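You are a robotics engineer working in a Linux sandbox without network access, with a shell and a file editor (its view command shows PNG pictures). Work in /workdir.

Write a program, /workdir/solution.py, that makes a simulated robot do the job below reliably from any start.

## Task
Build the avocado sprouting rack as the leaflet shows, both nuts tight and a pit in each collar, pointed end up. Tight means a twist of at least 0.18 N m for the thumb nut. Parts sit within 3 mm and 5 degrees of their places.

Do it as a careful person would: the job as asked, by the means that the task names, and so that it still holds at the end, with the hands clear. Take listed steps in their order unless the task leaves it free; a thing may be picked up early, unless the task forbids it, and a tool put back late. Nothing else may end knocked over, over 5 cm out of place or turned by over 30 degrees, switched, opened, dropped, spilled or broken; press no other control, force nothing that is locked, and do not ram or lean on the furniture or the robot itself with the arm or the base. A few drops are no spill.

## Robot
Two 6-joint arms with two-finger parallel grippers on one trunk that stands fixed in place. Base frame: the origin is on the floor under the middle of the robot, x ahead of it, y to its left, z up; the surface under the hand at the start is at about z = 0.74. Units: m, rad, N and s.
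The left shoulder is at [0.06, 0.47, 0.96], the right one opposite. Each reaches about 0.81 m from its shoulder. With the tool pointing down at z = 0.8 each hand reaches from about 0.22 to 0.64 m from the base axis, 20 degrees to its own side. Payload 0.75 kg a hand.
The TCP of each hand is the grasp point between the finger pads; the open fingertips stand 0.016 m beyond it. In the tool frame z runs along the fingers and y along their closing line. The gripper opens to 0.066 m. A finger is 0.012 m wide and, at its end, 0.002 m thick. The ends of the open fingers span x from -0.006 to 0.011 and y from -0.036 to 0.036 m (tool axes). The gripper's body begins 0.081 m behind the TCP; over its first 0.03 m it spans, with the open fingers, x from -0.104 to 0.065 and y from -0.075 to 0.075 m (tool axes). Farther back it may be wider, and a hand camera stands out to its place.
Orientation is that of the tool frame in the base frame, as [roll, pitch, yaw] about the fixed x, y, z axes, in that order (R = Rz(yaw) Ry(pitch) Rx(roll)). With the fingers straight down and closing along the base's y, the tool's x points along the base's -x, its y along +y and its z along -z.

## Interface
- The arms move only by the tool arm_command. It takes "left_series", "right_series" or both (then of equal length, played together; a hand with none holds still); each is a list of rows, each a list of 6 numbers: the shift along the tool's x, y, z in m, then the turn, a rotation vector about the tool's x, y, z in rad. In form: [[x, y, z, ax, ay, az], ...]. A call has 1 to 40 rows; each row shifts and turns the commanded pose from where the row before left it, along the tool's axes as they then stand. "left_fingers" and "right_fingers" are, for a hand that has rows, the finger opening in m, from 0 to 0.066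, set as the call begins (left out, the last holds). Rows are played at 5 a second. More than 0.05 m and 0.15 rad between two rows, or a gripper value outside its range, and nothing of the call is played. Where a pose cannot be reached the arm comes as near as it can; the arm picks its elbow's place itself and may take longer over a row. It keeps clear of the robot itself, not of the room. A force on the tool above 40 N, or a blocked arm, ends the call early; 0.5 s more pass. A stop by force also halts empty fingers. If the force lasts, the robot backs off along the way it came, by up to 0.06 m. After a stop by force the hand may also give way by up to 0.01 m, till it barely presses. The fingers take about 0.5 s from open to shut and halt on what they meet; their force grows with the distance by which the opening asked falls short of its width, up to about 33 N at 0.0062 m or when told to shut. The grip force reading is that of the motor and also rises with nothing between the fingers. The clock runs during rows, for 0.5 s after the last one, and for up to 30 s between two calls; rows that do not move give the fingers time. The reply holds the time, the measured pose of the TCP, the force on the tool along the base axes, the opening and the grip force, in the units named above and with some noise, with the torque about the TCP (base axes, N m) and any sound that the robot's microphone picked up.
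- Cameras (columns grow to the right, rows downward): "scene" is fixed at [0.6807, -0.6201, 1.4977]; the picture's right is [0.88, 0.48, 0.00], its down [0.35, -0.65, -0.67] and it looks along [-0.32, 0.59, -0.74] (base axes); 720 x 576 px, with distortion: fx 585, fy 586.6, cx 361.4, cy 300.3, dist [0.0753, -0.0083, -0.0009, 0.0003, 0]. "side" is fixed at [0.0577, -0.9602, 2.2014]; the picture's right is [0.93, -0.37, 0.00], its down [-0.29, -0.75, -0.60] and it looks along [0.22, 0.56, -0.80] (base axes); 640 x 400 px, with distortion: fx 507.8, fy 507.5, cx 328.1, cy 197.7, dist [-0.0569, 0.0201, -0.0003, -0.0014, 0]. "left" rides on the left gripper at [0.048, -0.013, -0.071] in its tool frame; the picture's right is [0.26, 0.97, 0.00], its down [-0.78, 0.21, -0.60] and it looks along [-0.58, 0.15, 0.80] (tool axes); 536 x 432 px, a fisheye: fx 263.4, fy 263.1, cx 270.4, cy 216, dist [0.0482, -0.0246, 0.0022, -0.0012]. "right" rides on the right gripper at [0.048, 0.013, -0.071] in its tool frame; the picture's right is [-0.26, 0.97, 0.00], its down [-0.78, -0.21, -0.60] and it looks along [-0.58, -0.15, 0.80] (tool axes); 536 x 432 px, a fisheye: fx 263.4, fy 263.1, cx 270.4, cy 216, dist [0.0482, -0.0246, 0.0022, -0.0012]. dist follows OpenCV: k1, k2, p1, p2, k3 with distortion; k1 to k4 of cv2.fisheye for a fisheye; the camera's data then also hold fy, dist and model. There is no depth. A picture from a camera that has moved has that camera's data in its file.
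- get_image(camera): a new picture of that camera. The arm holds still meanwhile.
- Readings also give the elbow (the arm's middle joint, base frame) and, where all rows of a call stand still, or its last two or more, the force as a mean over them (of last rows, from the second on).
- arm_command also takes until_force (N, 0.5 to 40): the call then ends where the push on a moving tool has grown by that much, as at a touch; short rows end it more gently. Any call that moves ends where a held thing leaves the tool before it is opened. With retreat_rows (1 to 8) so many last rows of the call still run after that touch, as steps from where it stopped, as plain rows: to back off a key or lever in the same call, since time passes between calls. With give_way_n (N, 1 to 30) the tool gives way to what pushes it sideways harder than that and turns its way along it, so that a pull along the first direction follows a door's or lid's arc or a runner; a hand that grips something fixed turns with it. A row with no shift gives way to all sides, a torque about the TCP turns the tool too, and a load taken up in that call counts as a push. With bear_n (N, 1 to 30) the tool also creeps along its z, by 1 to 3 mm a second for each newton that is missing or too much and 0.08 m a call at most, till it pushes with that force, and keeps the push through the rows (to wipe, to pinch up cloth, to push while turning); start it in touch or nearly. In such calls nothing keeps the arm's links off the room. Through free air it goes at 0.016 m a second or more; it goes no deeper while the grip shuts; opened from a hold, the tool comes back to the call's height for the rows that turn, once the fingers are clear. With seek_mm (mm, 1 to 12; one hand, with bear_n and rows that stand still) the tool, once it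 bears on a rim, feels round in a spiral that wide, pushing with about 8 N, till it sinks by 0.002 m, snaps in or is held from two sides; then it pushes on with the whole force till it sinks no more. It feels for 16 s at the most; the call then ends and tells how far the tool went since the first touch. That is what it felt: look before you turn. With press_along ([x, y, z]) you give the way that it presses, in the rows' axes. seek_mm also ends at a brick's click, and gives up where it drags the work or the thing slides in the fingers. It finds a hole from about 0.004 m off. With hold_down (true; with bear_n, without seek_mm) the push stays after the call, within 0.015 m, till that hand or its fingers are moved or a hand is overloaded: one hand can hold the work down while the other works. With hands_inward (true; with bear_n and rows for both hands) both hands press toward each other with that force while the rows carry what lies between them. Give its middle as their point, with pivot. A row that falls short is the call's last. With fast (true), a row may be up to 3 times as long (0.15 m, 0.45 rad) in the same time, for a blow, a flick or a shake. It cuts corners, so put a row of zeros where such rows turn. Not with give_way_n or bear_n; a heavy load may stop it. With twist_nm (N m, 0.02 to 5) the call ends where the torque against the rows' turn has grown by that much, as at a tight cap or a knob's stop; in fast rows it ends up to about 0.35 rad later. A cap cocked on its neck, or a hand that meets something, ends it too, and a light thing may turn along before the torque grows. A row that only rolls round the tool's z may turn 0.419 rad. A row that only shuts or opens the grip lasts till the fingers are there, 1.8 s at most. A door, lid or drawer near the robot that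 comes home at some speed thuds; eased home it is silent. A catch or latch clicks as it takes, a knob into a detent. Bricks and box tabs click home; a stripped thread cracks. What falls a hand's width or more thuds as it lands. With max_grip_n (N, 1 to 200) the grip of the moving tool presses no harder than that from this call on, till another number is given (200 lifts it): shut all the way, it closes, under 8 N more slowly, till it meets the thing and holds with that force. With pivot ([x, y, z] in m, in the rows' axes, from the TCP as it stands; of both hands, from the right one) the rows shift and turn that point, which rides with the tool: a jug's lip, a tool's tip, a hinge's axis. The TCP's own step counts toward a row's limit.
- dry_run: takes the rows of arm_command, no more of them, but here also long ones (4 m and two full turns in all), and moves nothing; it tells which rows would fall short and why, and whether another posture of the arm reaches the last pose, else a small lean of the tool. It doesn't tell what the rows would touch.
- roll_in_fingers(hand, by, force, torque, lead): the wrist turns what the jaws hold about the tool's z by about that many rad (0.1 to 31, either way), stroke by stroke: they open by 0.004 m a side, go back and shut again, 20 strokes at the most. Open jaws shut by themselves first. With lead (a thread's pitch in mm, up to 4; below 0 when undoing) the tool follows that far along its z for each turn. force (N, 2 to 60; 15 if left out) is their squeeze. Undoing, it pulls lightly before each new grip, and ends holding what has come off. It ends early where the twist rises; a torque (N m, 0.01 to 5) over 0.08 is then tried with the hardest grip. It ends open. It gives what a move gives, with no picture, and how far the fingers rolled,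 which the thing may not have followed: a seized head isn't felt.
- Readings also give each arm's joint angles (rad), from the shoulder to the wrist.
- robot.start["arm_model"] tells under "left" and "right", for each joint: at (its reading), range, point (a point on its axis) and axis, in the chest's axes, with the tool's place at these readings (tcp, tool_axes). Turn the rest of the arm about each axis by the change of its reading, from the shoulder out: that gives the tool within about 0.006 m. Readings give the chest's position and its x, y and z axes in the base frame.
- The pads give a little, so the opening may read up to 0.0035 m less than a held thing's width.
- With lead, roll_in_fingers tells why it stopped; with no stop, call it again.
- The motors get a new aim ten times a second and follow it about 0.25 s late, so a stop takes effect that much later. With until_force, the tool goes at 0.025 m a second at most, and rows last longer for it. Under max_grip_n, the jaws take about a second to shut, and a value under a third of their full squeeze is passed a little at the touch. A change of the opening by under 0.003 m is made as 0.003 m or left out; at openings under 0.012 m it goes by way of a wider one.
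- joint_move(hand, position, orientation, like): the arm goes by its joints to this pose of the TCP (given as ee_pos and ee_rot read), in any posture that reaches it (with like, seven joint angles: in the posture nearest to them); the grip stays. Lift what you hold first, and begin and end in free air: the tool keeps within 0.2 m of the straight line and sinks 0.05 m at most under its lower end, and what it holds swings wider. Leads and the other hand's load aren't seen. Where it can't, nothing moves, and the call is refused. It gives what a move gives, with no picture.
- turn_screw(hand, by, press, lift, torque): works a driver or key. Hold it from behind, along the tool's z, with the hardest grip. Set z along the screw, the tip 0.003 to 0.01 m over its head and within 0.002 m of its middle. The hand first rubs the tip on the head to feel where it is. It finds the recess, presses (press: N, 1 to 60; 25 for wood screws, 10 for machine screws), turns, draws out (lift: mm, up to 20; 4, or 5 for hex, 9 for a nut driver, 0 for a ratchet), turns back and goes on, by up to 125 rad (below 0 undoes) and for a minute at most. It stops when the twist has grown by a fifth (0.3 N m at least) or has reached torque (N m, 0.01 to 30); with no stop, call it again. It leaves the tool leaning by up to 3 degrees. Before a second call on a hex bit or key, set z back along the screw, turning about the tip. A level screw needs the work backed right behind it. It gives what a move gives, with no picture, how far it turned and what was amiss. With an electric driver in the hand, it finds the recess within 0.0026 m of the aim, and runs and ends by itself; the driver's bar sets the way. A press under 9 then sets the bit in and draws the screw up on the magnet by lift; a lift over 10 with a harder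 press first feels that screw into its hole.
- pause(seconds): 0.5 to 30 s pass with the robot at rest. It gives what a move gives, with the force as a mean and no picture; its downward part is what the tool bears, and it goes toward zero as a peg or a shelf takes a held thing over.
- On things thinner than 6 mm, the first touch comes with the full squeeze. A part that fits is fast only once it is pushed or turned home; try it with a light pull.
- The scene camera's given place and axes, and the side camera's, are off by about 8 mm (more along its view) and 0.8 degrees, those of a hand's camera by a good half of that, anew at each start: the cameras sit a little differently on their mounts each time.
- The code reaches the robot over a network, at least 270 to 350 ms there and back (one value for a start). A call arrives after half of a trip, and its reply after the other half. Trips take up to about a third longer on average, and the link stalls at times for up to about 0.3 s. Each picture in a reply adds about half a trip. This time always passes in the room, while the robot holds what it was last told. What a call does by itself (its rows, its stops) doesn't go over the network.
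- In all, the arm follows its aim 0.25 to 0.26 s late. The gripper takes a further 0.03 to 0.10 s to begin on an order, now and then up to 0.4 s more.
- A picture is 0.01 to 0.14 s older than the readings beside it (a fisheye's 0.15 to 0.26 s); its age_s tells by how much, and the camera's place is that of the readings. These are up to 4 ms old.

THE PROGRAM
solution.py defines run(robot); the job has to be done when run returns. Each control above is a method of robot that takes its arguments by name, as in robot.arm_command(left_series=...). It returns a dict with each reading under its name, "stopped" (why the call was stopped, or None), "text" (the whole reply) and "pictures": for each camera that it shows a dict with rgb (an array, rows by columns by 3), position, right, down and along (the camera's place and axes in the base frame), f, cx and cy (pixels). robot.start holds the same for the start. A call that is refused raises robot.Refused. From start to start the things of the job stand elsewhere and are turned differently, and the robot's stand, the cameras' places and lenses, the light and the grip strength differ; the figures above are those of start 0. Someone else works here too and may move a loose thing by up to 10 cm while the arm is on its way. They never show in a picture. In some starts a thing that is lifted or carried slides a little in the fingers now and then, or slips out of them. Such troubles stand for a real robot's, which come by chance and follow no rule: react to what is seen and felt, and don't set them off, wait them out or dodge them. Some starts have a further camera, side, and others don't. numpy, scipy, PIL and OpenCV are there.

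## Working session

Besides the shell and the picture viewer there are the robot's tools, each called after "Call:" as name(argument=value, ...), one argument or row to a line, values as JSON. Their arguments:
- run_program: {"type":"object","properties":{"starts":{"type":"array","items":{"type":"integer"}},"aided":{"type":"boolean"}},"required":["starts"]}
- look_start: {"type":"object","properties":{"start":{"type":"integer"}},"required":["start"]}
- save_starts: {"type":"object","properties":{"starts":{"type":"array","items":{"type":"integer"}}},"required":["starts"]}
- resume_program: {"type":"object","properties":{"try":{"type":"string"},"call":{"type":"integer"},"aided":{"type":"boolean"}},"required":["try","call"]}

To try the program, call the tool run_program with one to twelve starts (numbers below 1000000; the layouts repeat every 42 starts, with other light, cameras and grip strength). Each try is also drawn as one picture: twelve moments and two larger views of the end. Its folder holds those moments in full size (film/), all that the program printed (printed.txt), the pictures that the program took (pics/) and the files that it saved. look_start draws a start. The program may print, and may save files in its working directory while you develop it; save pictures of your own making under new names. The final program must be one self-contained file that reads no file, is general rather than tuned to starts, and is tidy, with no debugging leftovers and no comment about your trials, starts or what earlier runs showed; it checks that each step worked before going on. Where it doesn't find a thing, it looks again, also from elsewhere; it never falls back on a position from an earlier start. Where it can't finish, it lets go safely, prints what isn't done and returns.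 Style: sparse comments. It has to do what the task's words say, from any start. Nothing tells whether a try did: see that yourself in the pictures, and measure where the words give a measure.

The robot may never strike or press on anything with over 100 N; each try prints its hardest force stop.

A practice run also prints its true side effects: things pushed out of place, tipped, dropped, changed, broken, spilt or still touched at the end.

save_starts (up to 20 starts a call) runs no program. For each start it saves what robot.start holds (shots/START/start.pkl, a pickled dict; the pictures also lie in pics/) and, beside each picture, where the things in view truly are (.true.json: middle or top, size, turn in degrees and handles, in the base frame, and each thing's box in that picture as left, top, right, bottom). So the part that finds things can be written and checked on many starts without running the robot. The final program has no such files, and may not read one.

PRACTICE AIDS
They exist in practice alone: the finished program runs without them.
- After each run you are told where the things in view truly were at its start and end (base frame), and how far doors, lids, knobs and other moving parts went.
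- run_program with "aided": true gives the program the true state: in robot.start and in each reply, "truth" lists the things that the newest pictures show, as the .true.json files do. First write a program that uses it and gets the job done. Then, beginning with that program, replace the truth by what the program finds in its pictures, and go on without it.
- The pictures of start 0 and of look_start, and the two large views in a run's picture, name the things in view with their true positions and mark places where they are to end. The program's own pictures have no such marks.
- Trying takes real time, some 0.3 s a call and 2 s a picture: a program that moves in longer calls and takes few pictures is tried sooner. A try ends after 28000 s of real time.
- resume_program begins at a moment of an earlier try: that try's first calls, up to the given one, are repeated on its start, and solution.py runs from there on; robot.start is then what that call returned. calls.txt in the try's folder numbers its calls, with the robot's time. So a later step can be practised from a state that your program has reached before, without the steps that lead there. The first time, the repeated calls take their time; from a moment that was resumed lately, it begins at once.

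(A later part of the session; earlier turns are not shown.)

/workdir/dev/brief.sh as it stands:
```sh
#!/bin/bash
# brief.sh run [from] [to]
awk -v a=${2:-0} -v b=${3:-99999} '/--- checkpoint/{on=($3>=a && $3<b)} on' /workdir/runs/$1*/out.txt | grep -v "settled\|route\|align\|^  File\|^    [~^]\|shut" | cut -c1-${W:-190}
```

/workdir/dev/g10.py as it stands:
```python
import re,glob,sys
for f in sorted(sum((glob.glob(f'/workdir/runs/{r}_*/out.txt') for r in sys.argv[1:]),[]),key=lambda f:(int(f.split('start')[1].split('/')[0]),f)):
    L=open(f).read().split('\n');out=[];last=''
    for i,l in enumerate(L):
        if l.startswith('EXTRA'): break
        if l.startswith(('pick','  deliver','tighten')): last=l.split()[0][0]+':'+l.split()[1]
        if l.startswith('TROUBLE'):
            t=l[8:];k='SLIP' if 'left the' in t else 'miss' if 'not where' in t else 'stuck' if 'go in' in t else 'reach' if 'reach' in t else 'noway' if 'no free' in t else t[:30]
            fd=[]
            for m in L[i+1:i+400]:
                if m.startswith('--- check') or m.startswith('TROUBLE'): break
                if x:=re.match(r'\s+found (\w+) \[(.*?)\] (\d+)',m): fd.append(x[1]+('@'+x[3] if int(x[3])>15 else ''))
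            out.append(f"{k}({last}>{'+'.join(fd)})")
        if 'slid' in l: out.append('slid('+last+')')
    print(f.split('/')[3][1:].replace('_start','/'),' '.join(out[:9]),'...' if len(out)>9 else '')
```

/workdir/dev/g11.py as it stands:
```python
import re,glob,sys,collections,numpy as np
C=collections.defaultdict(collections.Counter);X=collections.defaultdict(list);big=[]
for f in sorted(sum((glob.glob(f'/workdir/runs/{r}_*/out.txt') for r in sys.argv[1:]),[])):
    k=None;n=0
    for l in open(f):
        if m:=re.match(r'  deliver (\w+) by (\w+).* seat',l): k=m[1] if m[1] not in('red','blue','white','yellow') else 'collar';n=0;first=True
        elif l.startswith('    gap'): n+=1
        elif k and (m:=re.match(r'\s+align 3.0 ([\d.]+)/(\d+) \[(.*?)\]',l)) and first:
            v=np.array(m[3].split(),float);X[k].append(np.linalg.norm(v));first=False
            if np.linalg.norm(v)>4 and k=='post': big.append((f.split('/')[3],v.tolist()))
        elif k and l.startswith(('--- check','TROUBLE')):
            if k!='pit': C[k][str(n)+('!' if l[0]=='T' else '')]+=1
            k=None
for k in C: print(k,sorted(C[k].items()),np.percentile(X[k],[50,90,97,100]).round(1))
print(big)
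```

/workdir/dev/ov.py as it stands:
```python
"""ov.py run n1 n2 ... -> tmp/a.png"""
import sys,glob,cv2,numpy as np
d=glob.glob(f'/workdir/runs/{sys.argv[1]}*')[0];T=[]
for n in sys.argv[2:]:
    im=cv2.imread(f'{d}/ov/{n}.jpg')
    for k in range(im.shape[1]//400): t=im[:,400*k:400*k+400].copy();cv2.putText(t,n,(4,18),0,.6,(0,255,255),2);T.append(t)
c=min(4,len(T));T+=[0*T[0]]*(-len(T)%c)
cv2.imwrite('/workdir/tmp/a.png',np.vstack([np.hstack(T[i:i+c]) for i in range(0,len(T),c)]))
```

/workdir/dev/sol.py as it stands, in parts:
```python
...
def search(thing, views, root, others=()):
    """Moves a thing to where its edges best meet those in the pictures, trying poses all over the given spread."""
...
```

```bash
cd /workdir; python3 dev/ov.py 033_start57 974 983 986 992; awk '/--- checkpoint/{on=($3>=957 && $3<1005)} on' runs/033_start57/out.txt | head -32 | cut -c1-170; cd dev; python3 g10.py 031 032 033 | cut -c1-250 | tail -40; python3 g11.py 032 033 | cut -c1-200 | tail
```

```text
--- checkpoint 957 t=2059.0 real=2769
pick blue by right cost 1.3 tilt 25 heading 61 lean 0
    route left level 0.135 slack 3 rows 30 ways (0, 0)
    route right level 0.135 slack 7 rows 32 ways (0, 0)
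      fit#960 blue 0.58/211/0.84 [-0.1 0.9 0.4] [-0.3 0.3 -0.4]
      settled 0 [-1.1  0.2  1.3]
      settled 3 [-0.5  0.5 -0. ]
    shut 0.0551 12.8
  deliver blue by right to [552. -62. 857.] cost 0.6 seat
    route right level 0.16 slack 6 rows 17 ways (0, 0)
    route left level 0.135 slack 15 rows 32 ways (0, 0)
    route left level 0.135 slack 14 rows 34 ways (0, 0)
      align 2.5 0.58/280 [-0.6 -0.1  1.3] [ 0.   0.  -0.5] [ 0.5 -0.1 -0.6]
      align 3.0 0.64/263 [ 1.  -1.6 -1.2] [-0.   0.3  0.2] [-0.4 -0.1  0.6]
      fit#971 vase 0.51/184/0.51 [-1.2 0.7 0.3] [-0.3 0.2 0.0] | blue 0.57/331/0.64 [-0.8 -0.7 0.8] [-0.1 0.5 0.1]
      settled 0 [1.3 0.8 2.7]
      align 2.5 0.61/242 [ 0.2  0.1 -0.5] [0.  0.  0.1] [-0.4 -0.1  0.6]
      align 3.0 0.62/256 [ 0.7 -1.7 -0.6] [-0.1  0.3  0.1] [-0.1 -0.   0.1]
      fit#974 vase 0.53/162/0.49 [0.2 0.3 -0.0] [0.3 -0.1 0.5] | blue 0.58/327/0.67 [-0.1 -0.1 0.1] [-0.2 -0.5 0.1]
      settled 5 [-0.4 -0.2  0.5]
    sunk to -2: [1.5 1.1 4.3] 8.6 [1.0, 0.4, 7.2]
      align 2.5 0.48/259 [ 1.5  0.6 -0.8] [-0.  -0.   0.3] [-0.1 -0.   0.1]
      align 3.0 0.66/241 [-1.1 -2.  -0.1] [ 0.4 -0.3 -0.6] [ 1.3  0.4 -0.6]
      fit#983 vase 0.61/69/0.47 [-1.4 -0.2 -0.4] [0.6 -0.2 -1.3] | blue 0.58/321/0.68 [0.0 0.0 1.0] [5.7 -5.7 -1.0]
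    gap [3.  2.4 6.5]
      settled 0 [ 0.2 -0.7  2.7]
      align 2.5 0.52/271 [-0.5  0.5  0.8] [-0.   0.  -0.3] [ 1.3  0.4 -0.6]
      align 3.0 0.64/253 [-0.5 -2.9 -0.8] [ 0.1  0.  -0.1] [0.5 0.7 0.1]
      fit#986 vase 0.56/114/0.39 [1.0 0.1 0.5] [-0.5 0.1 0.3] | blue 0.58/334/0.57 [0.2 0.2 -0.4] [1.0 -0.5 -0.3]
      settled 1 [0.7 0.3 0.3]
    sunk to -2: [0.8 0.7 7.2] 2.3 [-1.3, -2.0, 0.3]
    sunk to -4: [1.6 0.7 3.4] 11.8 [1.6, 1.1, 9.8]
31/0  
31/1  
31/2  
32/2 miss(p:nut>nut) 
31/3 miss(p:red>red) 
31/4 SLIP(d:blue>blue@179) SLIP(d:blue>blue@179) no hand can bring a pit to its(d:pit>) SLIP(d:pit>pit@30) no hand can bring a pit to its(d:pit>) no hand can bring a pit to its(d:pit>) no hand can bring a pit to its(d:pit>) no hand can bring a pit to
32/4 miss(p:nut>nut) reach(d:yellow>) 
32/5 miss(p:blue>blue) 
32/6 SLIP(d:vase>vase@180) miss(d:vase>) a vase is missing(d:vase>) a vase is missing(d:vase>) a vase is missing(d:vase>) a vase is missing(d:vase>) a vase is missing(d:vase>) a vase is missing(d:vase>) a vase is missing(d:vase>) ...
31/7 miss(p:rail>base+rail) 
31/8 slid(d:vase) miss(p:red>red) SLIP(d:pit>pit@100) 
32/8 stuck(d:post>base) 
32/9  
32/10  
31/11 miss(p:yellow>yellow) SLIP(d:pit>pit) 
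31/12  
32/12 SLIP(p:red>red) 
32/13  
32/14 miss(t:by>) miss(t:by>) miss(t:by>nut) miss(d:nut>) SLIP(d:nut>nut+rail+post) miss(d:post>base) miss(d:post>) a post is missing(d:post>post@92) miss(p:post>post@94) ...
31/15 miss(p:white>white) no hand can bring a pit to its(d:pit>) 
32/16 reach(d:white>) stuck(d:red>) miss(p:pit>pit) 
31/17 no hand can bring a pit to its(d:pit>) 
32/18 miss(p:nut>nut) reach(d:red>) 
31/19 miss(p:nut>nut) no hand can bring a pit to its(d:pit>) no hand can bring a pit to its(d:pit>) slid(d:pit) no hand can bring a pit to its(d:pit>) no hand can bring a pit to its(d:pit>) no hand can bring a pit to its(d:pit>) 
33/42 SLIP(d:nut>nut) slid(d:nut) SLIP(p:vase>) 
33/43 SLIP(p:pit>pit) 
33/45 SLIP(d:post>base+post) SLIP(d:red>) a red collar is missing(d:red>red@177) miss(p:red>) a red collar is missing(p:red>) a red collar is missing(p:red>red@178) miss(p:red>) a red collar is missing(p:red>) a red collar is missing(p:red>red@177) .
33/48 SLIP(d:post>post@90) stuck(d:post>base) stuck(d:post>base) SLIP(d:red>red) 
33/49 SLIP(p:post>) slid(d:post) SLIP(p:vase>vase) SLIP(d:vase>vase) SLIP(d:vase>vase) 
33/53 SLIP(p:post>) SLIP(d:post>base+post) SLIP(p:nut>nut) SLIP(d:blue>blue) SLIP(p:white>white) SLIP(d:pit>pit@97) SLIP(p:pit>pit@95) slid(d:pit) 
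33/55 SLIP(d:post>base+post) SLIP(p:blue>blue) 
33/56 SLIP(p:red>red) 
33/57 SLIP(d:post>post) miss(p:rail>base+rail) stuck(d:rail>base) SLIP(d:blue>blue) reach(d:blue>) miss(d:blue>) reach(d:blue>) stuck(d:white>) SLIP(p:pit>pit) ...
33/59 SLIP(d:nut>nut) SLIP(d:vase>vase@90) no hand can bring a vase to it(d:vase>) no hand can bring a vase to it(d:vase>) no hand can bring a vase to it(d:vase>) no hand can bring a vase to it(d:vase>) no hand can bring a vase to it(d:vase>) no hand
33/60 SLIP(d:post>base+post) miss(p:post>base+post@95) miss(p:post>base+post@95) miss(p:post>base+post) no hand can bring a post to it(p:post>base) no hand can bring a post to it(p:post>base) no hand can bring a post to it(p:post>base) no hand can br
33/61 SLIP(p:pit>pit@32) 
post [('0!', 5), ('1', 29), ('2', 12), ('3', 3), ('4', 1), ('6!', 3)] [1.9 3.5 4.8 6.9]
rail [('1', 21), ('2', 2), ('6!', 1)] [2.8 4.2 4.6 5. ]
nut [('0', 1), ('0!', 3), ('1', 37), ('2', 6), ('4', 2)] [1.4 3.  3.6 4.4]
vase [('0!', 4), ('1', 78), ('2', 6), ('3', 1), ('4', 1)] [1.6 2.9 3.5 4.2]
collar [('0!', 4), ('1', 67), ('1!', 1), ('2', 9), ('2!', 3), ('3', 3), ('4', 2), ('4!', 1), ('6!', 2)] [2.1 3.1 3.8 4.9]
[('032_start12', [0.3, -4.7, -2.2]), ('032_start12', [-3.5, 1.6, 1.6]), ('032_start2', [-3.0, -2.5, 1.6]), ('032_start8', [2.3, -6.0, -2.5])]
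```

View /workdir/tmp/a.png

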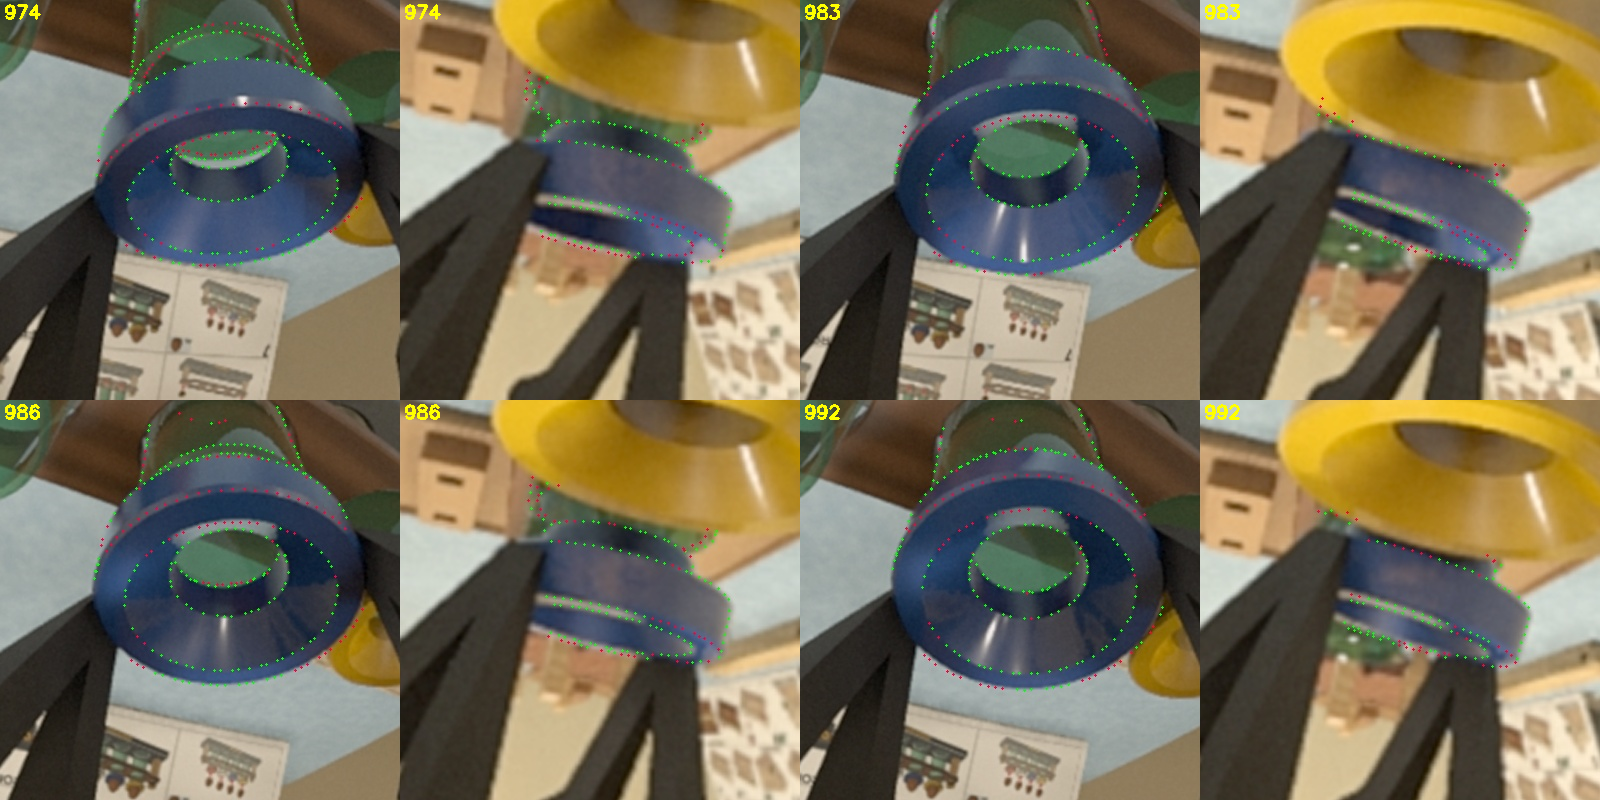

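```bash
cd /workdir/dev; cat z2.py | head -30; cat > g20.py <<'E'
import re,glob,sys,numpy as np
np.set_printoptions(precision=1,suppress=True)
K=sys.argv[1].split(',')
for f in sorted(sum((glob.glob(f'/workdir/runs/{r}_*/out.txt') for r in sys.argv[2:]),[])):
    on=False
    for l in open(f):
        if l.startswith('pick'): tilt=int(l.split('tilt')[1].split()[0])
        if l.startswith('  deliver'):
            on=l.split()[1] in K and 'seat' in l
            if on:
                p=np.array(re.search(r'\[(.*)\]',l)[1].split(),float);hand=l.split()[3];d=p[:2]-[60,470 if hand=='left' else -470];d/=np.hypot(*d);A=np.array([d,[-d[1],d[0]]]);n=0
        elif on and 'settled' in l: st=np.array(re.search(r'\[(.*)\]',l)[1].split(),float)
        elif on and 'sunk' in l: sk=np.array(re.search(r'\[(.*?)\]',l)[1].split(),float)
        elif on and 'fit#' in l: last=l
        elif on and l.startswith('    gap'):
            g=np.array(re.search(r'\[(.*)\]',l)[1].split(),float);r=np.array(re.findall(r'\[(.*?)\]',last)[-1].split(),float);n+=1
            if n==1: print(f.split('/')[-2][:12].ljust(12),hand[0],tilt,'CATCH' if g[2]>2.5 else 'ok   ','settled',A@st[:2],'sunk',A@sk[:2],'gap',A@g[:2],g[2],'raised',A@np.array([-r[1],r[0]]))
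E
python3 g20.py red,blue,white,yellow 031 032 033 > ../tmp/c.txt; grep CATCH ../tmp/c.txt; grep ok ../tmp/c.txt | head -12; python3 - <<'E'
import re,numpy as np
for k in ('ok','CATCH'):
    R=np.array([[float(x) for g in re.findall(r'\[(.*?)\]',l) for x in g.split()] for l in open('/workdir/tmp/c.txt') if k in l]);print(k,len(R),R.mean(0).round(2),R.std(0).round(2))
E
```

```text
from offl import *
import sol,glob,os
def loadfit(run,n):
    roots,before,W,things=undump(f'/workdir/runs/{run}/ov/{n}.pkl')
    for v in W: v.rgb=v.rgb.astype(np.float32)
    return roots,before,W,things
if __name__=='__main__':
  for run in sys.argv[1:]:
    for n in sorted(int(os.path.basename(f)[:-4]) for f in glob.glob(f'/workdir/runs/{run}/ov/*.pkl')):
        roots,before,W,things=loadfit(run,n)
        if len(W)!=2 or W[0].hand==W[1].hand: continue
        job=undump(sorted(glob.glob(f'/workdir/runs/{run}/ck/*.pkl'))[0])
        t=list(roots)[-1];out=[]
        big=[x for x in things if x.kind=='base' or x.kind=='rail' and x.seat]
        for v in W:
            v.pose=job.arms[v.hand].errors.camera(v.q)
        keep={x:x.pose for x in big}
        for v in W:
            for x in big:
                x.pose=keep[x];root=spread(3,.4);search(x,[v],root,things);refine({x:root},[v],things)
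                c=keep[x].inv@t.pose.p
                out.append(f'{x.kind[0]} {x.support:.2f}/{x.seen:3d} '+' '.join(f'{a:4.1f}' for a in (x.pose@c-t.pose.p)/MM));x.pose=keep[x]
        print(n,t.kind,' | '.join(out))
031_start0   l 10 CATCH settled [0.1 0.5] sunk [1.4 2.3] gap [5.  1.5] 6.7 raised [6.9 0.6]
031_start1   l 10 CATCH settled [-0.1  0.3] sunk [2.8 1.7] gap [5.  2.5] 5.6 raised [7.7 1.3]
031_start7   l 10 CATCH settled [-0.5 -0.4] sunk [ 2.5 -1.5] gap [ 1.2 -2.9] 7.2 raised [-1.5 -0.2]
031_start8   r 10 CATCH settled [0.1 0.1] sunk [ 2.9 -0.7] gap [3.  0.1] 7.9 raised [2.7 0.4]
032_start10  l 35 CATCH settled [0.3 0.1] sunk [3.7 2.5] gap [3.8 1.3] 7.1 raised [-0.1  0. ]
032_start12  l 25 CATCH settled [-0.3  0.9] sunk [3.6 1.8] gap [3.8 4.2] 7.8 raised [-1.4 -0. ]
032_start16  r 10 CATCH settled [-0.1 -0.1] sunk [4.  0.3] gap [5.  0.7] 7.2 raised [8.7 0.6]
032_start16  r 0 CATCH settled [ 0.2 -0.8] sunk [ 4.5 -2. ] gap [ 8.7 -2.7] 8.2 raised [-0.2 -0.6]
032_start18  l 10 CATCH settled [0.2 0.2] sunk [ 2.4 -1.1] gap [ 2.9 -0.7] 7.9 raised [ 5.5 -1.2]
032_start18  l 25 CATCH settled [0.1 0.9] sunk [2.7 1. ] gap [3.  1.2] 6.9 raised [ 2.8 -0. ]
032_start2   l 10 CATCH settled [-0.3  0.2] sunk [2.1 1.1] gap [ 4.5 -0.2] 4.7 raised [11.  -0.3]
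032_start2   l 20 CATCH settled [ 0.1 -0.5] sunk [ 2.8 -0.7] gap [ 4.7 -2.9] 7.9 raised [ 0.1 -0.2]
032_start2   l 30 CATCH settled [-0.3 -0.8] sunk [ 1.6 -1.2] gap [ 1.9 -2. ] 6.7 raised [ 0.7 -0.3]
032_start4   l 10 CATCH settled [ 0.2 -0.6] sunk [3.6 2.8] gap [7.4 1.9] 7.5 raised [ 8.4 -2.1]
032_start4   l 10 CATCH settled [0.2 0.1] sunk [5.5 0.3] gap [5.5 0.6] 6.3 raised [2.7 0.9]
033_start42  l 25 CATCH settled [ 0.8 -0.2] sunk [3.2 0.9] gap [3.2 0.3] 6.6 raised [ 0.8 -0.1]
033_start45  r 10 CATCH settled [-0.1 -0.8] sunk [ 4.8 -2.1] gap [ 4.6 -1.2] 8.7 raised [2.6 0.6]
033_start48  l 0 CATCH settled [-0.  -0.4] sunk [ 2.7 -0.6] gap [ 5.4 -1.7] 6.5 raised [ 6.9 -3.4]
033_start55  l 10 CATCH settled [-0.4  0. ] sunk [ 2.6 -0.1] gap [ 2.7 -2.2] 6.7 raised [-0.4 -1.4]
033_start55  l 35 CATCH settled [0.5 0.8] sunk [2.6 2.4] gap [3.3 0.3] 5.9 raised [ 8.  -0.3]
033_start56  l 35 CATCH settled [-0.1  0.5] sunk [3.6 1.6] gap [3.4 1.8] 6.8 raised [0.4 1. ]
033_start57  r 25 CATCH settled [-0.4  0.1] sunk [ 1.9 -0.1] gap [ 3.8 -0.1] 6.5 raised [8.  0.7]
033_start57  r 25 CATCH settled [-0.3 -1.3] sunk [ 3.8 -1.6] gap [ 4.2 -1.7] 8.5 raised [-0.7 -1.1]
033_start57  r 20 CATCH settled [-0.8 -0.5] sunk [ 4.3 -0.9] gap [ 5.7 -1.5] 9.2 raised [-0.2 -0.3]
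033_start61  r 10 CATCH settled [-0.7 -0.3] sunk [ 4.  -1.8] gap [ 3.2 -2.4] 8.4 raised [-1.6 -1.7]
031_start0   l 0 ok    settled [-0.6  0.5] sunk [ 1.2 -0.3] gap [ 0.  -0.3] 0.5 raised [-0.3 -0.1]
031_start0   l 25 ok    settled [-0.6  0. ] sunk [0.4 0.7] gap [ 0.6 -0. ] 0.3 raised [-0.4  0.1]
031_start0   l 35 ok    settled [-0.2  0.5] sunk [-1.2  0.6] gap [-2.   0.5] -0.5 raised [-0.4 -0.1]
031_start1   l 25 ok    settled [ 0.1 -0.4] sunk [ 2.  -0.6] gap [1.1 0.6] 2.1 raised [-1.   0.1]
031_start1   l 35 ok    settled [-0.5 -0.8] sunk [ 1.  -0.4] gap [-0.6  1.1] -0.1 raised [-0.1 -0.2]
031_start1   r 10 ok    settled [-0.9 -0. ] sunk [1.3 0.1] gap [1.5 0.7] 1.1 raised [-4.   0.2]
031_start11  l 20 ok    settled [-0.3 -0.4] sunk [0.1 0.2] gap [-0.8  0.2] 0.1 raised [0.1 0.1]
031_start11  l 30 ok    settled [0.6 0.2] sunk [0.3 0.2] gap [-0.   0.6] 1.6 raised [-0.3  0.1]
031_start11  l 40 ok    settled [-0.2  0.5] sunk [-0.5  0.6] gap [-0.4  0.3] 0.3 raised [-0.2  0.2]
031_start11  r 0 ok    settled [-0.2 -0.3] sunk [0.9 0.4] gap [-1.2  0.7] 1.6 raised [-0.1  0.2]
031_start12  l 25 ok    settled [-0.8 -0.1] sunk [0.8 0.4] gap [-0.4  0.9] -0.2 raised [-0.4 -0.2]
031_start12  r 35 ok    settled [-0.6 -0.4] sunk [ 0.4 -0.4] gap [-0.6  0.2] 0.6 raised [-0.8 -0.1]
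ok 111 [-0.1   0.03  0.46 -0.    0.03  0.12 -0.63 -0.02] [0.43 0.51 0.91 0.61 1.12 0.58 0.82 0.24]
CATCH 25 [-0.06 -0.08  3.18  0.17  4.2  -0.23  3.11 -0.28] [0.36 0.56 0.99 1.52 1.59 1.84 3.88 1.05]
```

```bash
cd /workdir/dev; cat > g21.py <<'E'
import re,glob,sys,numpy as np,collections
np.set_printoptions(precision=1,suppress=True,linewidth=160)
D=collections.defaultdict(list)
for f in sorted(sum((glob.glob(f'/workdir/runs/{r}_*/out.txt') for r in sys.argv[1:]),[])):
    on=False
    for l in open(f):
        if l.startswith('  deliver'):
            k=l.split()[1];k='collar' if k in('red','blue','white','yellow') else k;on='seat' in l and k not in('pit','rail')
            if on:
                p=np.array(re.search(r'\[(.*)\]',l)[1].split(),float);hand=l.split()[3];d=p[:2]-[60,470 if hand=='left' else -470];r=np.hypot(*d);d/=r;A=np.array([d,[-d[1],d[0]]]);n=0;sk=[]
        elif on and 'settled' in l: st=np.array(re.search(r'\[(.*)\]',l)[1].split(),float);sk=[]
        elif on and 'sunk' in l: sk.append(np.r_[np.array(re.search(r'\[(.*?)\]',l)[1].split(),float),float(l.split()[2][:-1]),float(l.split(']')[1].split()[0])])
        elif on and l.startswith('    gap'):
            g=np.array(re.search(r'\[(.*)\]',l)[1].split(),float);n+=1
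            if n==1: D[k,g[2]>2.5].append(np.r_[A@st[:2],st[2],A@sk[0][:2],sk[0][2]-sk[0][3],sk[0][4],A@g[:2],g[2]])
print('settled r t z | first step r t dz push | gap r t z')
for k in sorted(D):
    R=np.array(D[k]);print(k,len(R),R.mean(0),R.std(0))
print(np.array(D['post',True]))
E
python3 g21.py 031 032 033
```

```text
settled r t z | first step r t dz push | gap r t z
('collar', np.False_) 111 [-0.1  0.  -0.1  0.4  0.   2.3  3.2  0.   0.1  0.4] [0.4 0.5 1.2 0.8 0.6 1.  2.7 1.1 0.6 0.6]
('collar', np.True_) 25 [-0.1 -0.1  0.1  3.1  0.1  8.5  8.6  4.2 -0.2  7.2] [0.4 0.6 1.  1.  1.4 1.2 2.7 1.6 1.8 1. ]
('nut', np.False_) 57 [ 0.   0.   0.1  0.6  0.   2.7  4.7 -0.3  0.1  0.3] [0.4 0.5 0.9 0.8 0.6 0.9 2.5 0.6 0.3 0.6]
('nut', np.True_) 12 [-0.1  0.1  0.2  2.8  0.   5.9  6.5  2.3  0.   4. ] [0.5 0.6 0.5 1.  0.6 1.  1.2 1.6 1.1 0.6]
('post', np.False_) 47 [-0.  -0.3  0.  -0.   0.1  1.4  1.7 -0.1  0.   0.7] [0.4 0.7 1.  0.6 0.4 1.1 1.3 0.5 0.4 0.4]
('post', np.True_) 25 [-0.1 -0.1 -0.   0.8 -0.2  3.8  5.2  0.7 -0.3 13.3] [0.3 0.4 0.7 0.9 0.7 1.4 3.1 1.9 0.8 2.1]
('vase', np.False_) 124 [-0.1  0.   0.2 -0.4 -0.2  0.5  1.2 -0.  -0.2  0.7] [0.7 0.5 1.2 0.9 0.6 2.  1.1 0.8 0.6 0.6]
('vase', np.True_) 10 [ 0.  -0.2 -0.4 -0.6 -0.2  1.2  0.9  2.1 -0.4 12.2] [ 0.4  0.5  0.5  1.5  0.7  3.2  1.1  2.5  0.9 22.5]
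[[-0.  -0.3 -1.4  1.6 -0.2  4.4 13.1  2.  -0.4 14.6]
 [-0.5  0.7 -0.8  0.1  1.3  4.2  6.3 -6.4 -3.3 14.9]
 [-0.3 -0.2  1.3 -0.5  0.2  2.5  5.7 -0.6 -0.2 12.3]
 [-0.  -0.4  0.2  1.2  0.5  4.2  2.1  1.2  0.  13.5]
 [-0.4 -0.   1.2  2.4  0.1  5.4  5.9  3.1 -0.5 15.4]
 [ 0.5 -1.4  0.8  0.8 -1.5  5.3  5.5  2.7 -1.9 15.7]
 [ 0.  -0.4 -0.6 -0.2 -1.1  2.3  5.5 -1.6 -0.6 12.9]
 [ 0.2 -0.3 -0.8  1.4 -0.1  4.1  3.5  0.1  0.2 13.3]
 [-0.1  0.3  0.5  1.8 -0.1  5.8  4.8  0.5 -0.5 14. ]
 [-0.  -0.2  0.2  0.5  0.2  2.6  8.  -0.   0.4  9.6]
 [ 0.1 -0.5  0.4  1.3  0.2  4.4  8.2  1.6  0.3 14.3]
 [-0.2  0.2  0.3  0.8 -0.4  3.4 11.3  0.6 -0.3 13.6]
 [ 0.6 -0.1  0.2  1.   0.2  3.4  2.1  1.1  0.  13.1]
 [-0.1 -0.6  0.3 -0.9 -0.6 -0.2  2.6  0.  -0.5  6.1]
 [-0.4  0.3 -0.4  0.4  0.3  4.1  7.9  1.7  0.5 14.3]
 [ 0.5 -0.4 -1.1  2.  -0.8  5.8  1.5  1.5 -0.3 12.5]
 [ 0.3 -0.6  0.5  1.1 -1.   5.   6.6  2.1 -1.5 15.6]
 [-0.7  0.1  0.6  0.3  0.1  3.2  0.7 -0.4  0.  13.6]
 [-0.3  0.5  0.7  1.6 -0.1  4.9  2.2  1.7 -0.1 14. ]
 [-0.5 -0.4 -0.5  0.3  0.1  2.1  5.2 -0.2  0.3 10.7]
 [-0.   0.6 -0.3  0.3 -0.4  4.5  7.   1.9  0.9 14.2]
 [-0.3  0.  -0.4 -0.7 -1.6  2.5  6.2  0.9 -0.3 12.6]
 [-0.4  0.  -1.3 -0.1 -0.3  2.4  2.   0.3 -0.3 12.5]
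 [-0.3 -0.3 -0.3 -0.   0.3  3.7  0.6 -0.6  0.1 12.6]
 [-0.2  0.1  0.6  2.5  0.9  5.6  4.4  3.9  0.6 16.3]]
```

```bash
cd /workdir; dev/brief.sh 033_start48 | grep "checkpoint\|DROP\|found\|lost\|TROUBLE\|^pick\|deliver" | head -24 | cut -c1-130; awk '/--- checkpoint/{n++} n>=5 && n<=6' runs/033_start48/out.txt | grep -v route | head -70 | cut -c1-150
```

```text
--- checkpoint 0 t=0.0 real=0
--- checkpoint 68 t=157.5 real=409
pick post by right cost 4.1 tilt 0 heading 0 lean 1
  deliver post by right to [267.  -5. 736.] cost 4.0 spot lean 0
DROP post [325. -84. 878.]
TROUBLE dropped on purpose: left the tool
   lost post [326. -83. 736.] 0.57 124 0.89
   found post [278. -82. 748.] 90 0.81 0.72 [0.93, 0.79, 0.67, 0.66, 0.62, 0.62]
--- checkpoint 106 t=320.0 real=565
pick post by right cost 4.1 tilt 0 heading -1 lean 0
  deliver post by right to [275. -13. 736.] cost 4.1 spot lean 0
--- checkpoint 124 t=377.4 real=605
pick post by left cost 0.0 tilt 0 heading -101 lean 0
  deliver post by left to [421. 161. 743.] cost 0.0 seat
--- checkpoint 156 t=445.6 real=667
pick post by right cost 16.9 tilt 90 heading -42 lean 90
  deliver post by right to [251.   7. 746.] cost 14.3 spot lean 90
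--- checkpoint 174 t=491.4 real=704
pick post by right cost 6.5 tilt 50 heading 120 lean 90
  deliver post by right to [ 365. -136.  745.] cost 2.1 seat
TROUBLE the post does not go in
   lost base [392.  14. 737.] 0.74 414 0.91
   found base [393.  12. 736.] 1 0.72 0.93 [0.9, 0.89, 0.75, 0.71, 0.51]
--- checkpoint 282 t=662.5 real=890
--- checkpoint 156 t=445.6 real=667
pick post by right cost 16.9 tilt 90 heading -42 lean 90
      fit#159 post 0.71/153/0.91 [-0.3 0.5 0.6] [0.2 0.2 -0.2]
      settled 0 [ 0.2 -1.1  1. ]
      settled 1 [0.5 0.1 0.9]
    shut 0.019 21.2
  deliver post by right to [251.   7. 746.] cost 14.3 spot lean 90
      fit#167 post 0.70/146/0.70 [-0.4 0.6 0.1] [-0.8 0.8 -0.1]
      settled 1 [0.7 1.1 3. ]
    sunk to -2: [1.2 2.6 2.5] 9.3 [-0.8, -0.1, 9.9]
      fit#174 post 0.66/186/0.77 [1.3 1.3 2.7] [-0.0 0.1 -0.0]
  placed post off [-2.7  4.1 -2. ] lean 0.0 [-0. -0.] holds true tilt 90 z 0.75
--- checkpoint 174 t=491.4 real=704
pick post by right cost 6.5 tilt 50 heading 120 lean 90
      fit#176 post 0.70/179/0.31 [0.3 -0.5 -0.2] [-0.2 -0.2 -0.5]
      settled 1 [ 1.2 -1.1 -0.3]
      settled 4 [-0.7 -0.1 -1.8]
    shut 0.019 20.7
  deliver post by right to [ 365. -136.  745.] cost 2.1 seat
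      align 2.5 0.77/166 [-1.1  0.9 -0.1] [0.  0.  0.2] [0.2 0.5 0.4]
      align 3.0 0.74/235 [ 0.3 -0.6  0.6] [-0.5 -0.5 -0.3] [-1.2  1.2  0.2]
      fit#190 base 0.74/401/0.91 [-0.0 0.0 0.0] [-0.0 -0.0 -0.0] | post 0.68/227/0.31 [-0.7 0.1 -0.6] [0.3 0.6 -0.3]
      settled 1 [ 0.7 -0.5  0.4]
      align 2.5 0.74/194 [ 0.2  0.1 -0. ] [-0. -0.  0.] [-1.2  1.2  0.2]
      align 3.0 0.75/230 [ 0.9 -1.   0.5] [-0.4 -0.2 -0.3] [-0.9  1.   0.1]
      fit#194 base 0.75/425/0.91 [-0.0 0.0 0.0] [-0.0 -0.0 -0.0] | post 0.68/230/0.30 [-0.1 -0.0 0.1] [-0.2 0.0 0.1]
      settled 7 [-0.5  0.4 -0.3]
    sunk to 10: [ 0.5  0.  14.5] 7.0 [-4.6, -4.7, 6.9]
      align 2.5 0.71/198 [-0.1 -0.  -0. ] [-0.  0. -0.] [-0.9  1.   0.1]
      align 3.0 0.75/224 [ 0.3 -1.   0.2] [-0.5 -0.6 -0.4] [-0.8  0.8  0.1]
      fit#205 base 0.73/422/0.89 [-0.0 0.0 0.0] [0.0 -0.0 -0.0] | post 0.64/238/0.31 [0.2 0.1 -0.1] [0.1 0.8 -0.2]
    gap [ 0.6  2.  14.2]
      settled 2 [ 0.  -0.1  1.1]
      align 2.5 0.73/189 [0.3 0.2 0.2] [ 0.  0. -0.] [-0.8  0.8  0.1]
      align 3.0 0.74/230 [ 0.7 -1.2 -0. ] [-0.4 -0.2 -0.2] [-0.3  0.7  0.2]
      fit#210 base 0.74/417/0.91 [-0.0 0.0 0.0] [-0.0 0.0 -0.0] | post 0.67/237/0.30 [-0.1 0.0 0.3] [0.2 -0.1 0.1]
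      settled 4 [-0.4  0.2 -0.7]
    sunk to 10: [ 1.3  1.6 15.3] 6.0 [-3.2, -2.4, 6.3]
      align 2.5 0.74/193 [-0.2 -0.1 -0. ] [ 0. -0. -0.] [-0.3  0.7  0.2]
      align 3.0 0.76/225 [ 0.8 -1.   0.3] [-0.4 -0.3 -0.2] [-0.5  0.5  0.2]
      fit#218 base 0.74/415/0.91 [-0.0 0.0 0.0] [-0.0 -0.0 -0.0] | post 0.66/237/0.36 [0.2 0.0 -0.3] [0.1 0.4 -0.1]
    gap [ 3.1  4.7 15.7]
      settled 2 [ 0.6 -0.6  1.2]
      align 2.5 0.75/185 [0.2 0.2 0. ] [0. 0. 0.] [-0.5  0.5  0.2]
      align 3.0 0.75/232 [ 0.9 -1.1  0.3] [-0.4 -0.1 -0.2] [-0.3  0.5  0.1]
      fit#223 base 0.73/421/0.91 [-0.0 0.0 0.0] [-0.0 0.0 -0.0] | post 0.69/238/0.28 [-0.2 -0.1 0.3] [-0.1 -0.2 0.4]
      settled 2 [-0.3 -0.1  0.6]
    sunk to 10: [ 1.   1.4 15.1] 6.7 [-2.6, -3.5, 7.9]
      align 2.5 0.73/195 [-0.  -0.4 -0.1] [-0. -0. -0.] [-0.3  0.5  0.1]
      align 3.0 0.76/226 [ 0.3 -0.7  0.4] [-0.4 -0.5 -0.3] [-0.2  0.1  0. ]
      fit#229 base 0.75/422/0.91 [-0.0 0.0 0.0] [-0.0 -0.0 -0.0] | post 0.66/238/0.30 [0.3 0.1 -0.3] [0.2 0.9 -0.7]
    gap [ 1.   4.7 15. ]
      settled 2 [ 0.8 -0.6  1.1]
      align 2.5 0.73/185 [-0.   0.1  0. ] [0. 0. 0.] [-0.2  0.1  0. ]
      align 3.0 0.74/231 [ 0.6 -0.9  0.3] [-0.4 -0.4 -0.3] [-0.2  0.1  0. ]
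      fit#234 base 0.74/417/0.90 [-0.0 0.0 0.0] [0.0 -0.0 -0.0] | post 0.71/238/0.34 [-0.2 -0.1 0.2] [-0.3 -0.3 0.6]
      settled 2 [-0.   0.6  0.5]
    sunk to 10: [ 0.3 -0.5 12.8] 2.2 [-4.1, -2.6, 3.3]
    sunk to 6: [ 1.9 -0.5 12.7] 6.5 [-4.1, -5.1, 7.6]
      align 2.5 0.73/199 [ 0.1  0.  -0.2] [-0. -0. -0.] [-0.2  0.1  0. ]
      align 3.0 0.75/224 [ 0.4 -0.9  0.6] [-0.4 -0.4 -0.3] [-0.1  0.1 -0.1]
      fit#241 base 0.74/422/0.90 [-0.0 0.0 0.0] [0.0 -0.0 -0.0] | post 0.66/241/0.33 [0.3 -0.0 0.2] [0.2 2.2 -0.1]
    gap [ 0.9  0.7 12.7]
      settled 2 [-0.7  1.5  0.2]
      align 2.5 0.73/178 [-0.1  0.1  0.1] [ 0.  0. -0.] [-0.1  0.1 -0.1]
      align 3.0 0.75/231 [ 0.6 -1.   0.3] [-0.4 -0.5 -0.2] [-0.1  0.2  0. ]
      fit#247 base 0.74/413/0.91 [-0.0 0.0 0.0] [-0.0 -0.0 -0.0] | post 0.66/239/0.33 [0.1 0.1 -0.1] [0.6 0.1 -0.2]
      settled 2 [0.3 0.5 0.6]
    sunk to 10: [ 1.4 -0.1 14.5] 3.9 [-2.8, -3.8, 4.9]
    sunk to 6: [ 1.8 -0.1 14.4] 8.7 [-4.0, -5.4, 9.7]
```

```bash
cd /workdir; python3 dev/ov.py 033_start48 194 205 234 241; dev/brief.sh 033_start48 282 460 | grep "checkpoint\|TROUBLE\|^pick\|deliver\|gap" | head -24 | cut -c1-130
```

```text
--- checkpoint 282 t=662.5 real=890
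  deliver post by right to [ 365. -137.  744.] cost 4.7 seat
    gap [ 0.8  0.5 12.6]
    gap [-0.2  0.7 12.6]
    gap [-0.6 -1.5 11.9]
    gap [ 3.   6.7 15. ]
    gap [-0.3  0.4 13.7]
    gap [ 0.4  0.3 13.7]
TROUBLE the post does not go in
--- checkpoint 360 t=786.3 real=1068
  deliver post by right to [298.  28. 746.] cost 18.7 spot lean 90
--- checkpoint 371 t=816.1 real=1097
pick post by right cost 8.1 tilt 50 heading -90 lean 90
  deliver post by right to [ 364. -137.  745.] cost 2.3 seat
    gap [0.1 0.6 0.1]
--- checkpoint 405 t=887.9 real=1170
pick rail by left cost 6.0 tilt 20 heading -5 lean 1
  deliver rail by left to [393.  12. 820.] cost 1.0 seat
    gap [-0.4 -1.4  0.4 -0.9 -1.3  0.2]
--- checkpoint 442 t=956.6 real=1241
pick nut by right cost 4.5 tilt 0 heading 58 lean 1
  deliver nut by right to [267.  -5. 737.] cost 4.3 spot lean 0
```

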